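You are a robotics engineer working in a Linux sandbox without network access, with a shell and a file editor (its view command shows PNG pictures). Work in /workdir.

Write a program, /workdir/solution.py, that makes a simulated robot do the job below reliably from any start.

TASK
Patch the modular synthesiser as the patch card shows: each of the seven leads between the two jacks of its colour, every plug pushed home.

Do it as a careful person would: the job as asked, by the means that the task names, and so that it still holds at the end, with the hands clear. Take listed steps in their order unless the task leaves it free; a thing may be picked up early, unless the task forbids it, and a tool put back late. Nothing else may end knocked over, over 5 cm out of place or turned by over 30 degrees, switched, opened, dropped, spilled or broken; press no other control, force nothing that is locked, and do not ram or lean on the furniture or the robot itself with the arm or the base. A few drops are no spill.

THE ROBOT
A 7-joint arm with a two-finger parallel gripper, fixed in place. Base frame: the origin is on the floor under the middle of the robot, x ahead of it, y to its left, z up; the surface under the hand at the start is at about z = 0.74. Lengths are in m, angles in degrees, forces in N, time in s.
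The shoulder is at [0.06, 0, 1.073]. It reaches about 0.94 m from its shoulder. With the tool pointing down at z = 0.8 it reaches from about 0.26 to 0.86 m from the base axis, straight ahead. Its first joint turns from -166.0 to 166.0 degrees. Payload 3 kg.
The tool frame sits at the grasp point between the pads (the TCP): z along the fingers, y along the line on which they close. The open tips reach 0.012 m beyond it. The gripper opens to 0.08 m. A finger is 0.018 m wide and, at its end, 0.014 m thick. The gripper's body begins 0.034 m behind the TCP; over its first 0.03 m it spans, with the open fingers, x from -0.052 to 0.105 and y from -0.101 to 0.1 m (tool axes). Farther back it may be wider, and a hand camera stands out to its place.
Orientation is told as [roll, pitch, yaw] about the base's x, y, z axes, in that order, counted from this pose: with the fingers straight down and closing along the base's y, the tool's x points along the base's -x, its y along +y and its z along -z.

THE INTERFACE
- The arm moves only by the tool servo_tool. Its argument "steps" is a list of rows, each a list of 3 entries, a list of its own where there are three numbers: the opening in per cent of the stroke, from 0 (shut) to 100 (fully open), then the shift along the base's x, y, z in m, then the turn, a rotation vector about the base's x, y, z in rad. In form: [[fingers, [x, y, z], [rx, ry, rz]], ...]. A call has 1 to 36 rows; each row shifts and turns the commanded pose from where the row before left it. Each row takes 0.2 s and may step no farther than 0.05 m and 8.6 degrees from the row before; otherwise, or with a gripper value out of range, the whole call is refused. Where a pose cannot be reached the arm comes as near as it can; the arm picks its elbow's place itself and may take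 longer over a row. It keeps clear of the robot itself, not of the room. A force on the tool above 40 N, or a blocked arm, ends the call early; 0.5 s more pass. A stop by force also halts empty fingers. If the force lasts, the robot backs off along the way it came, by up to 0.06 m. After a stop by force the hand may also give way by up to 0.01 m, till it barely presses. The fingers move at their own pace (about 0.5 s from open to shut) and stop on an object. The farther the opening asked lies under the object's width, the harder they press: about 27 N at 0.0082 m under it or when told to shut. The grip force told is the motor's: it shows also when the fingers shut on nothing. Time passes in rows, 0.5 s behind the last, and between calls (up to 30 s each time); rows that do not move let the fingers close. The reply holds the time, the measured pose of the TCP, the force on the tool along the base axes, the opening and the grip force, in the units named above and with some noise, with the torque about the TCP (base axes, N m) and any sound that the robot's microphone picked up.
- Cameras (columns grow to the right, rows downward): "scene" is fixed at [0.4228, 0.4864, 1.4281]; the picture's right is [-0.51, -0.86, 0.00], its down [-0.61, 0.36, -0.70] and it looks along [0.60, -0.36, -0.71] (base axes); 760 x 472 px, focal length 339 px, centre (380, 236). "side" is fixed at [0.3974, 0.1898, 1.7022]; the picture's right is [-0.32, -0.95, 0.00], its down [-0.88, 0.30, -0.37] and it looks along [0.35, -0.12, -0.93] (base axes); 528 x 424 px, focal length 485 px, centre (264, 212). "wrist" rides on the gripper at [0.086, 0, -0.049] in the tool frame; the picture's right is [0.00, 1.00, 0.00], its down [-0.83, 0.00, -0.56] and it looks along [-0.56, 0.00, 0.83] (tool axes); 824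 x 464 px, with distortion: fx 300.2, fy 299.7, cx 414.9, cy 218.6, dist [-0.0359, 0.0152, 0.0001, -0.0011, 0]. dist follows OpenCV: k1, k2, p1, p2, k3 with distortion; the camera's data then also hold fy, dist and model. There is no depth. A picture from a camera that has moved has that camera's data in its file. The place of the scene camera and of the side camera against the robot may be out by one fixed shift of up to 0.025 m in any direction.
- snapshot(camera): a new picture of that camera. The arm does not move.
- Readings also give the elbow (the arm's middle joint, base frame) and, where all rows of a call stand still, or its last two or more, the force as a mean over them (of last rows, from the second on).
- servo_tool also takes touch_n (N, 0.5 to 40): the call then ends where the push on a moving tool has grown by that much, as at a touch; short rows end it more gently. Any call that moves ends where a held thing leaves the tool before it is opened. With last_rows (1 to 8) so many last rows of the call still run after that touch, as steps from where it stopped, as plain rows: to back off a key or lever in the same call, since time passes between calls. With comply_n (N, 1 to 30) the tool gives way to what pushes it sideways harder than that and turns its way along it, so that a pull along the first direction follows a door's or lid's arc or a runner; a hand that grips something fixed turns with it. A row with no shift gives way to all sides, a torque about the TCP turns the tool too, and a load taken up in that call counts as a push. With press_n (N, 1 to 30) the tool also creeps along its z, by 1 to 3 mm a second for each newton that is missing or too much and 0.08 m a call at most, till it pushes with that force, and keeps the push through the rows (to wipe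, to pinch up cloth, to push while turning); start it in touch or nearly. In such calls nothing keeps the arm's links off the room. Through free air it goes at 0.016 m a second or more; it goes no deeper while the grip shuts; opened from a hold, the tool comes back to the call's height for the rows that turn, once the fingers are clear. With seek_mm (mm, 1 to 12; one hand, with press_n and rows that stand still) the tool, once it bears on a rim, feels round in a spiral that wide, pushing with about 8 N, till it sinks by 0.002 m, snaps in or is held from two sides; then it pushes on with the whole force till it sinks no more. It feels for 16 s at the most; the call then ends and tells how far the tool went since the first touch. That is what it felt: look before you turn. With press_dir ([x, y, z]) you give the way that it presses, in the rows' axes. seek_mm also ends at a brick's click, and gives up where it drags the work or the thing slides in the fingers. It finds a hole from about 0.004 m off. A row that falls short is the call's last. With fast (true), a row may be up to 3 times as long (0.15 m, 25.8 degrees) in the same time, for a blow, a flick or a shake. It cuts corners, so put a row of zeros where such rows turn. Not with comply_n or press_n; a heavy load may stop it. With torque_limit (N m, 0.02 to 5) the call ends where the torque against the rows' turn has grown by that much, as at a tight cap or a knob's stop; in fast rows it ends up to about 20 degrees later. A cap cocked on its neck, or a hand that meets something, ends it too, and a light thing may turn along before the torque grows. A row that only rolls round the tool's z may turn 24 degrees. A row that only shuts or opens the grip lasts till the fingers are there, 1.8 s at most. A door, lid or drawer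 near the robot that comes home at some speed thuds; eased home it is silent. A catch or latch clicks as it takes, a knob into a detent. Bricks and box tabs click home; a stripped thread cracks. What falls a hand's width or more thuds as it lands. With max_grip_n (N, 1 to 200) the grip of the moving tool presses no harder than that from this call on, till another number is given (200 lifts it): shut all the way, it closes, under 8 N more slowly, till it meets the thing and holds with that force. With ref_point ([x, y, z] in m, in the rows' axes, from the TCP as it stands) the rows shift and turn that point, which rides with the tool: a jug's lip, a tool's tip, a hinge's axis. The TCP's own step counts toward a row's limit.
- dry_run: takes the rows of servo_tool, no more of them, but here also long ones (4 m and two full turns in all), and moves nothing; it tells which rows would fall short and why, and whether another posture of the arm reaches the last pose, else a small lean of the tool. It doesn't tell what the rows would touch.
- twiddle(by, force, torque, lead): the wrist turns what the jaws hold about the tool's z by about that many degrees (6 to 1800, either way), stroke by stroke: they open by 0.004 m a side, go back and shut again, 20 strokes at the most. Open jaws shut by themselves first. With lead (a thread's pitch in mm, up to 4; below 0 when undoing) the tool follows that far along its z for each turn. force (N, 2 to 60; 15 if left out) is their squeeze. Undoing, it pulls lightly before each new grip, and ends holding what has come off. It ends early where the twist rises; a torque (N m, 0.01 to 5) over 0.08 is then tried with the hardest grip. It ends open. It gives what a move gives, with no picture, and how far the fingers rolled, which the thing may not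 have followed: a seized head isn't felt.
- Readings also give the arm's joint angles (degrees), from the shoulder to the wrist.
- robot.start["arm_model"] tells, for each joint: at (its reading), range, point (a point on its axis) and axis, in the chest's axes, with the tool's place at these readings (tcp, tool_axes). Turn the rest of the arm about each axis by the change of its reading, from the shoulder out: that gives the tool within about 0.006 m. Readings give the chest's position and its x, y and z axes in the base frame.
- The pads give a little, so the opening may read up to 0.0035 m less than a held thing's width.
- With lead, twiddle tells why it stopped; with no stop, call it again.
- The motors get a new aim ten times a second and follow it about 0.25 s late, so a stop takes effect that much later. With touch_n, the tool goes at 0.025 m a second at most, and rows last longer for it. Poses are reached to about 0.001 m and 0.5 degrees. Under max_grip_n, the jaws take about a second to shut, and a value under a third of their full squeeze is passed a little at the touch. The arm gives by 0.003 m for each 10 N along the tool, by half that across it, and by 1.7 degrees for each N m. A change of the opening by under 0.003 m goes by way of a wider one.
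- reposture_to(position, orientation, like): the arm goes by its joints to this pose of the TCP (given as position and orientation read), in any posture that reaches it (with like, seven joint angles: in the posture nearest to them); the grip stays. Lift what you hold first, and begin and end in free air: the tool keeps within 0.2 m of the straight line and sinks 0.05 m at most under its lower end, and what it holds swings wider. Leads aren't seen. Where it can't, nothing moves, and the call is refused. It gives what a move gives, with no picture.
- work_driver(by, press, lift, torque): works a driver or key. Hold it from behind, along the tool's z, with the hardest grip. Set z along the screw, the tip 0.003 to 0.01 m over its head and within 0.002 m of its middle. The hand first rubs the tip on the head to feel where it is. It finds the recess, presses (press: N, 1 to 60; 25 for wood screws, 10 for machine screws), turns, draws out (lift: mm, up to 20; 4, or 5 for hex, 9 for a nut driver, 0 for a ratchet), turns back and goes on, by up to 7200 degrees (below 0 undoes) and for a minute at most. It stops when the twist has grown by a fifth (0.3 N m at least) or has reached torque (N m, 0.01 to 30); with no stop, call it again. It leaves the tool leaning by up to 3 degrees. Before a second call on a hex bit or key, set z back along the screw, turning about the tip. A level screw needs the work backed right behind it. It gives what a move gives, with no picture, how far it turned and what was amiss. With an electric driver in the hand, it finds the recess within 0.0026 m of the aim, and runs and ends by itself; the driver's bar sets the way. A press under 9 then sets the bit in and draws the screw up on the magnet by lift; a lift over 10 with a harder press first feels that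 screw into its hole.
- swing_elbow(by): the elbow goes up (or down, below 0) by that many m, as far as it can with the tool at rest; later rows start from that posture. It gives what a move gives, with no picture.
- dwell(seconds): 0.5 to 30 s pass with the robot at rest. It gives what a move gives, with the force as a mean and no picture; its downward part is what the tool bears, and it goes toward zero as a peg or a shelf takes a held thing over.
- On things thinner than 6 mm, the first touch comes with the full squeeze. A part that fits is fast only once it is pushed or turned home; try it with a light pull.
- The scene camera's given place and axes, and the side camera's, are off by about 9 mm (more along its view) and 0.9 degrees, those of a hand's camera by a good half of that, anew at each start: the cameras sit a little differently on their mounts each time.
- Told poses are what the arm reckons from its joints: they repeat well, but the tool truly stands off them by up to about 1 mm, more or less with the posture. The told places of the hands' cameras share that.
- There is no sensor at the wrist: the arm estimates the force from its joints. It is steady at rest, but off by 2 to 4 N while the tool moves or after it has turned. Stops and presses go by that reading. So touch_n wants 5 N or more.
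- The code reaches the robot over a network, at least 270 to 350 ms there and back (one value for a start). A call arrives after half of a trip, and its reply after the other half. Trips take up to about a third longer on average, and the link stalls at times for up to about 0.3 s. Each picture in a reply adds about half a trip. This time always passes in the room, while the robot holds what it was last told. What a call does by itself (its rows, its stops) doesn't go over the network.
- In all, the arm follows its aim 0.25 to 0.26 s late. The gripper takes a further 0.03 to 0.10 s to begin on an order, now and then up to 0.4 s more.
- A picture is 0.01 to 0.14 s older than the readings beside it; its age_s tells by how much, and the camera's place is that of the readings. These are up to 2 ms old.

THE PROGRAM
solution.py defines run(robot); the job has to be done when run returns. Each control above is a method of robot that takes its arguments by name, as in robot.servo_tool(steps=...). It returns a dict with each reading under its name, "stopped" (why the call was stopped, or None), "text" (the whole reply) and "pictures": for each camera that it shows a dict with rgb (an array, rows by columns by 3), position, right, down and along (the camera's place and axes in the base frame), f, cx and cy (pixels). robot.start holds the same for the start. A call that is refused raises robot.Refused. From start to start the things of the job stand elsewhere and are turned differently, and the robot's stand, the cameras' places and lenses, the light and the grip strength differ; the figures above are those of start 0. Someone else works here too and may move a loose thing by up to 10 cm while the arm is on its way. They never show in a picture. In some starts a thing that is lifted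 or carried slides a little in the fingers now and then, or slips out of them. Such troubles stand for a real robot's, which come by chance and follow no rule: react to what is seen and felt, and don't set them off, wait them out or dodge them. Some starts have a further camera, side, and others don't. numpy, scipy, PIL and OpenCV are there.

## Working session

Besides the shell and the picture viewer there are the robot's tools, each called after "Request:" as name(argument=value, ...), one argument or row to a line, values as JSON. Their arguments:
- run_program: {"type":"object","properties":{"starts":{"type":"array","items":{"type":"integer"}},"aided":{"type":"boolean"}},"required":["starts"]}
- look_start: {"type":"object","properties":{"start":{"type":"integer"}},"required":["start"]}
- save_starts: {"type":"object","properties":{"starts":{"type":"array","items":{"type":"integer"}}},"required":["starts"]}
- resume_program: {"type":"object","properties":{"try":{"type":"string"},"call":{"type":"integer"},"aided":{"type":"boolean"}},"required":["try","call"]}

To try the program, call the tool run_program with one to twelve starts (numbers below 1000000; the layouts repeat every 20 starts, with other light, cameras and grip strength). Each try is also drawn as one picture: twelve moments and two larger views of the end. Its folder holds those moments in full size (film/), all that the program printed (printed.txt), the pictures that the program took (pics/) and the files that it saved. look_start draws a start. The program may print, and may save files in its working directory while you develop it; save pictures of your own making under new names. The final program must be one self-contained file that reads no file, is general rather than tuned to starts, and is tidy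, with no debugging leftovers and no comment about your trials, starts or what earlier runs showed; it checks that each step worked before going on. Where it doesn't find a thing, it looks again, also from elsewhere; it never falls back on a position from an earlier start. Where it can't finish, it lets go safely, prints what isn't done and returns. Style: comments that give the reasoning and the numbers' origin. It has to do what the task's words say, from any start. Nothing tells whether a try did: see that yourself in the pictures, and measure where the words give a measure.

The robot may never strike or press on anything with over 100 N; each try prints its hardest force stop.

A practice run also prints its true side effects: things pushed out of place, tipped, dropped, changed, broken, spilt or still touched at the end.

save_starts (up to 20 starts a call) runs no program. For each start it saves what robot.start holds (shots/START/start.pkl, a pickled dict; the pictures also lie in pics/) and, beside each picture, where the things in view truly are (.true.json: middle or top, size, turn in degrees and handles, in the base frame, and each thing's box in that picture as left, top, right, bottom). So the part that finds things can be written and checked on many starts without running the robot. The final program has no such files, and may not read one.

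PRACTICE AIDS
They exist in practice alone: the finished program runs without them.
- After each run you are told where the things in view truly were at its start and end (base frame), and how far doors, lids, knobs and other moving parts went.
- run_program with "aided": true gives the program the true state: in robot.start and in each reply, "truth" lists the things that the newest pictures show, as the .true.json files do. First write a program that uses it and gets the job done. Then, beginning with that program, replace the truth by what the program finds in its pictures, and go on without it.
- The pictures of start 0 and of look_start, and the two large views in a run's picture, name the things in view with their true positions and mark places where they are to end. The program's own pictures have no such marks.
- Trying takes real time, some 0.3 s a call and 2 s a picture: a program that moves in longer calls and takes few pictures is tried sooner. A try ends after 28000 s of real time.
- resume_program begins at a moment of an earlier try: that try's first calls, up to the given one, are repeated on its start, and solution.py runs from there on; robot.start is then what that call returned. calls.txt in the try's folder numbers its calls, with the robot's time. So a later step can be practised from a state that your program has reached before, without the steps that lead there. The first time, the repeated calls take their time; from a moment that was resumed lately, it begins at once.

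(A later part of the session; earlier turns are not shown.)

View /workdir/pics/a.png

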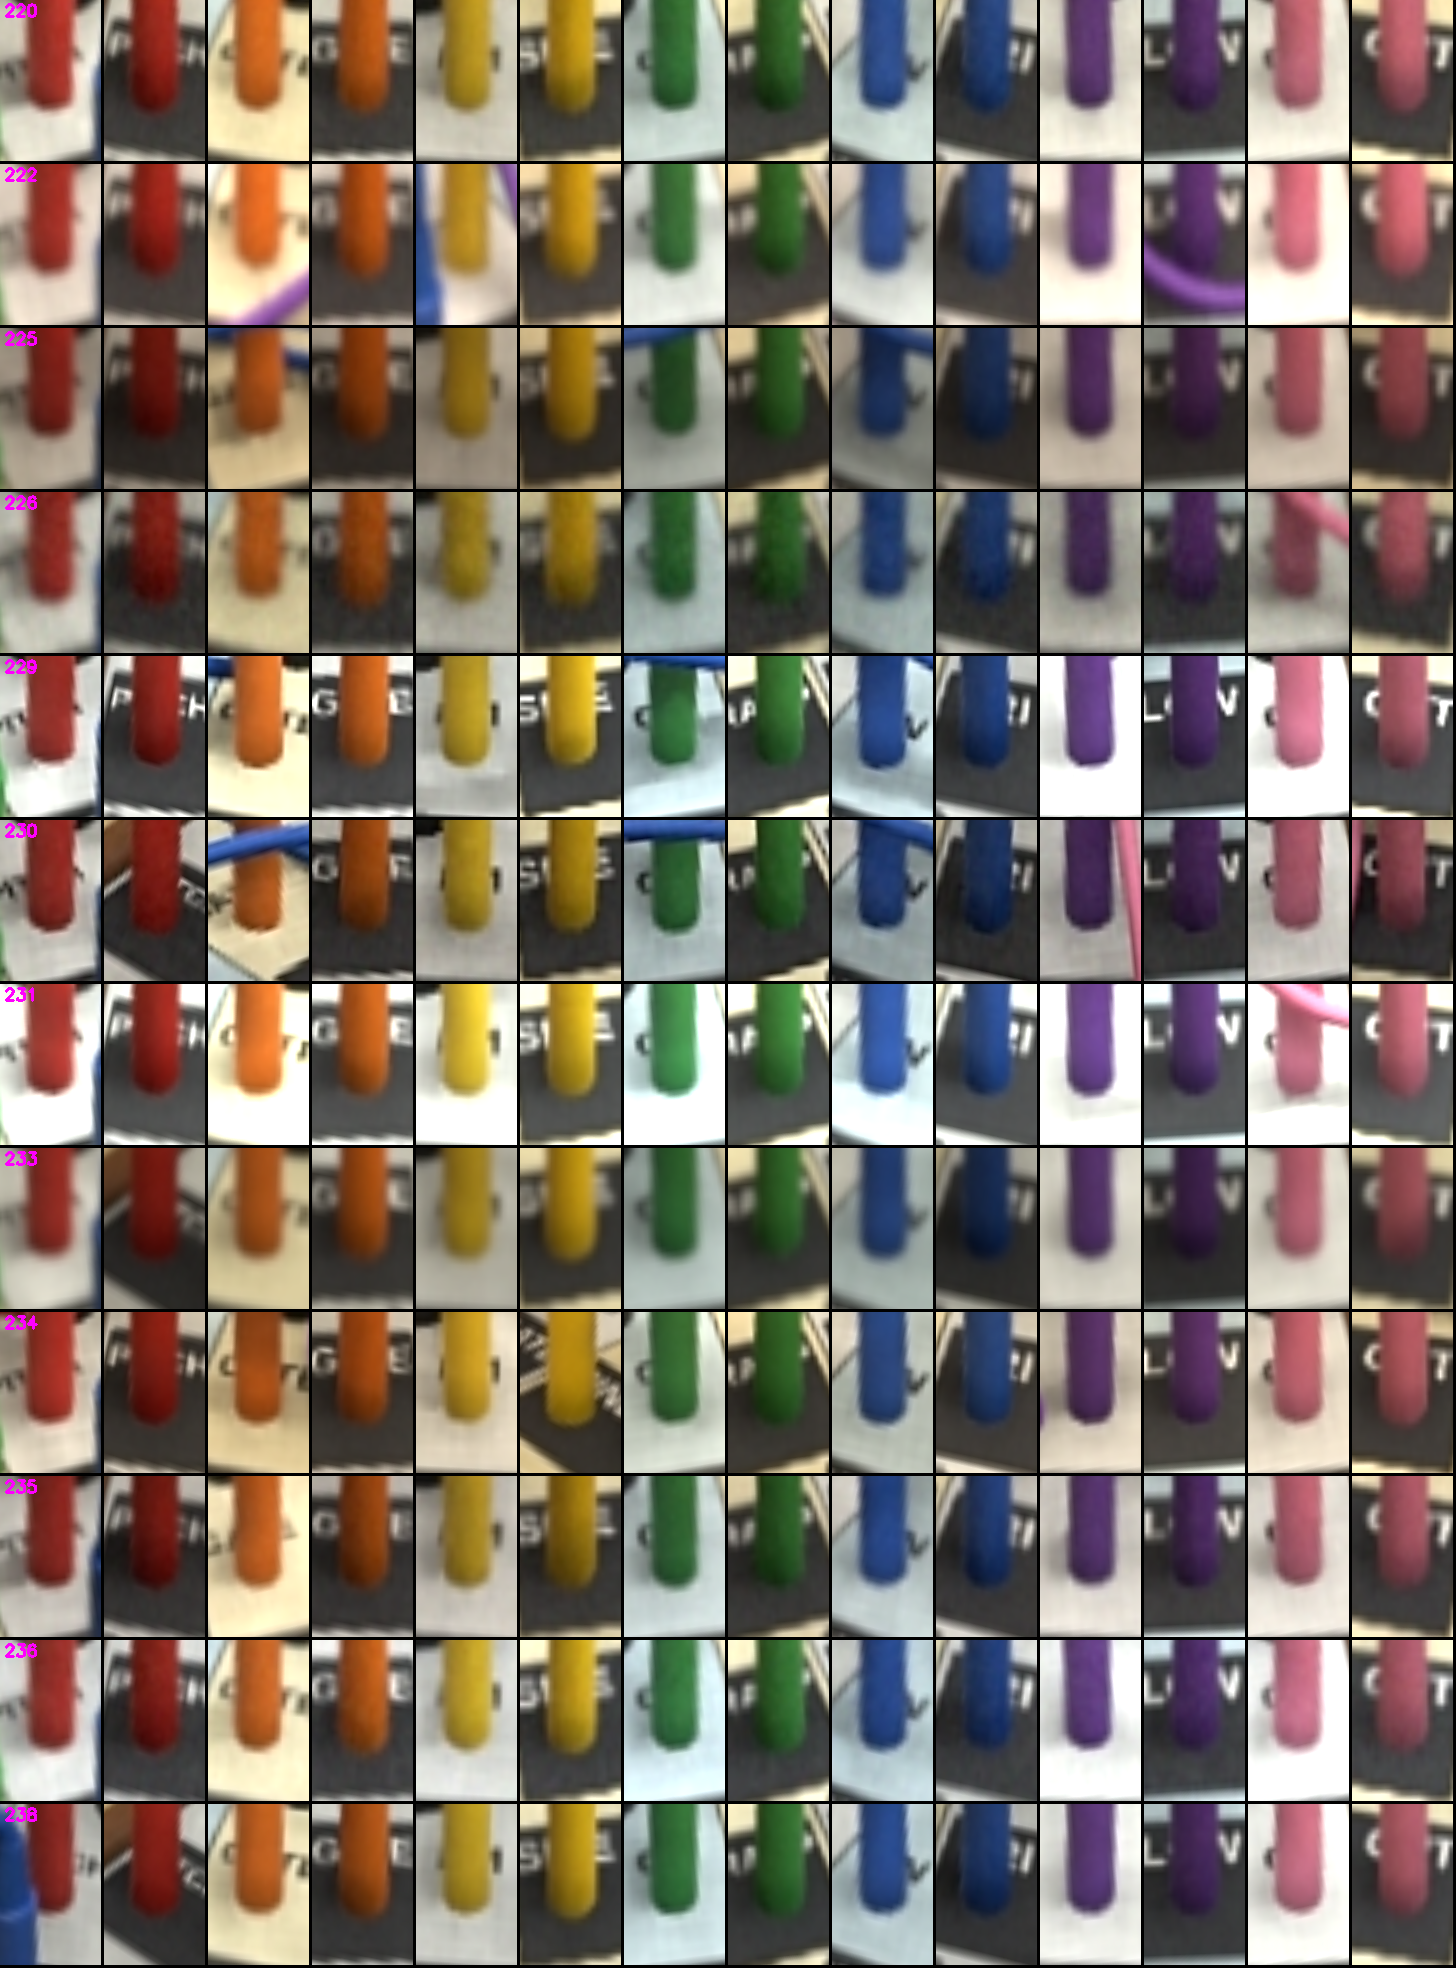

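View /workdir/runs/036_start222/film.png

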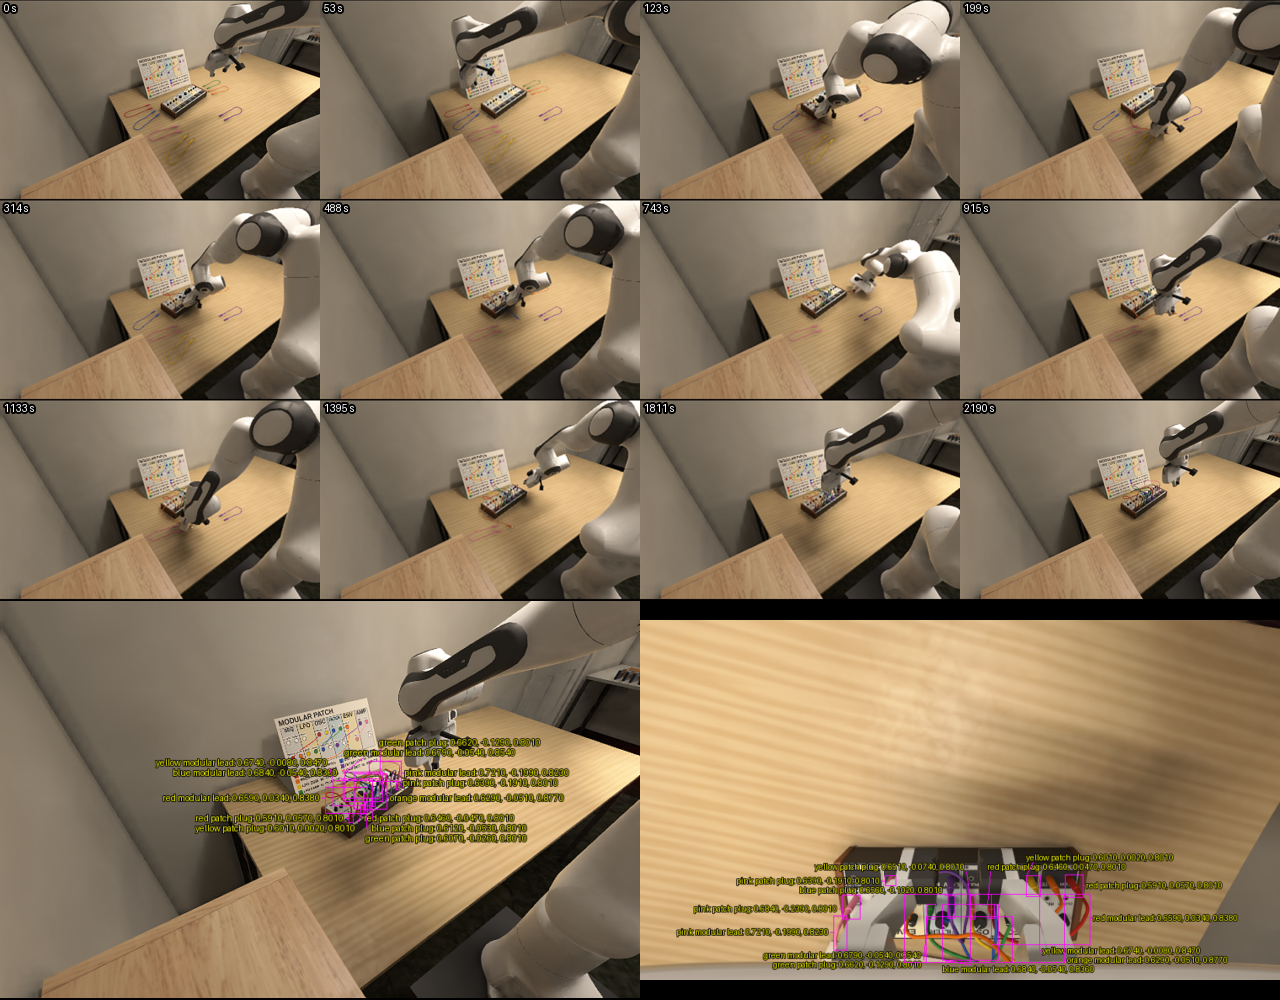

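```bash
cd /workdir && md5sum solution.py runs/036_start220/solution.py && grep -n "^import\|^from" solution.py && echo '--- file access / aids / leftovers:' && grep -n -i "open(\|imwrite\|imread\|pickle\|truth\|#D\|debug\|trial\|start [0-9]\|todo" solution.py; echo '--- head:'; sed -n 1,40p solution.py; echo '--- tail:'; tail -18 solution.py
```

```text
1000d2900e6aed748f396f3edc388e6d  solution.py
1000d2900e6aed748f396f3edc388e6d  runs/036_start220/solution.py
14:import contextlib
15:import copy
17:import cv2
18:import numpy as np
19:from scipy.optimize import least_squares, minimize
20:from scipy.spatial.transform import Rotation
--- file access / aids / leftovers:
1069:        trials = best + np.reshape(steps, (4, -1)).T
1070:        best = trials[scored(trials).argmax()]
--- head:
"""Patches a modular synthesiser as its patch card shows.

Survey: the panel is matched against a drawing of it, which also places the wrist camera on its
mount; the card behind it is read; the table is mapped from above by colour.

Each lead: a plug is taken by its barrel, measured between the pads, felt into its jack and pressed
till it snaps; then the same with the other plug.  A lead that can't be taken so is first laid out
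on the free table.  Every step begins with a fresh look, so a lead that was moved or has slipped
is simply taken again.  At the end the camera checks that every plug stands home in its jack.

Lengths are in m, angles in degrees and forces in N, unless a comment says otherwise.
"""

import contextlib
import copy

import cv2
import numpy as np
from scipy.optimize import least_squares, minimize
from scipy.spatial.transform import Rotation

MM = 0.001
UP = np.array([0.0, 0.0, 1.0])
TABLE_Z = 0.74                  # from the robot's description
PANEL_Z = TABLE_Z + 50 * MM     # the case is 50 mm high


# ---------------------------------------------------------------- geometry

def turn(axis, degrees):
    return Rotation.from_euler(axis, degrees, degrees=True).as_matrix()


def heading(degrees):
    """The level unit vector at this angle from the base's x."""
    return np.array([np.cos(np.radians(degrees)), np.sin(np.radians(degrees)), 0.0])


def bearing(vector):
    return np.degrees(np.arctan2(vector[1], vector[0]))
--- tail:
            checked = self.attempt(self.inspect)
            if checked and not self.missing():
                break
        self.attempt(self.go_home)
        self.report(checked)

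    def report(self, checked):
        faults = [f'the {colour} lead is not in both its jacks' for colour in self.missing()]
        faults += [f'a {self.seated[jack]} plug is not fully home' for jack in self.proud if jack in self.seated]
        faults += ['the last look at the plugs failed'] * (not checked)
        if faults:
            print(f"Not done: {'; '.join(faults)}. The last trouble: {self.trouble}.")
        else:
            print('All seven leads are patched as the card shows, and every plug is home.')


def run(robot):
    Job(robot).run()
```

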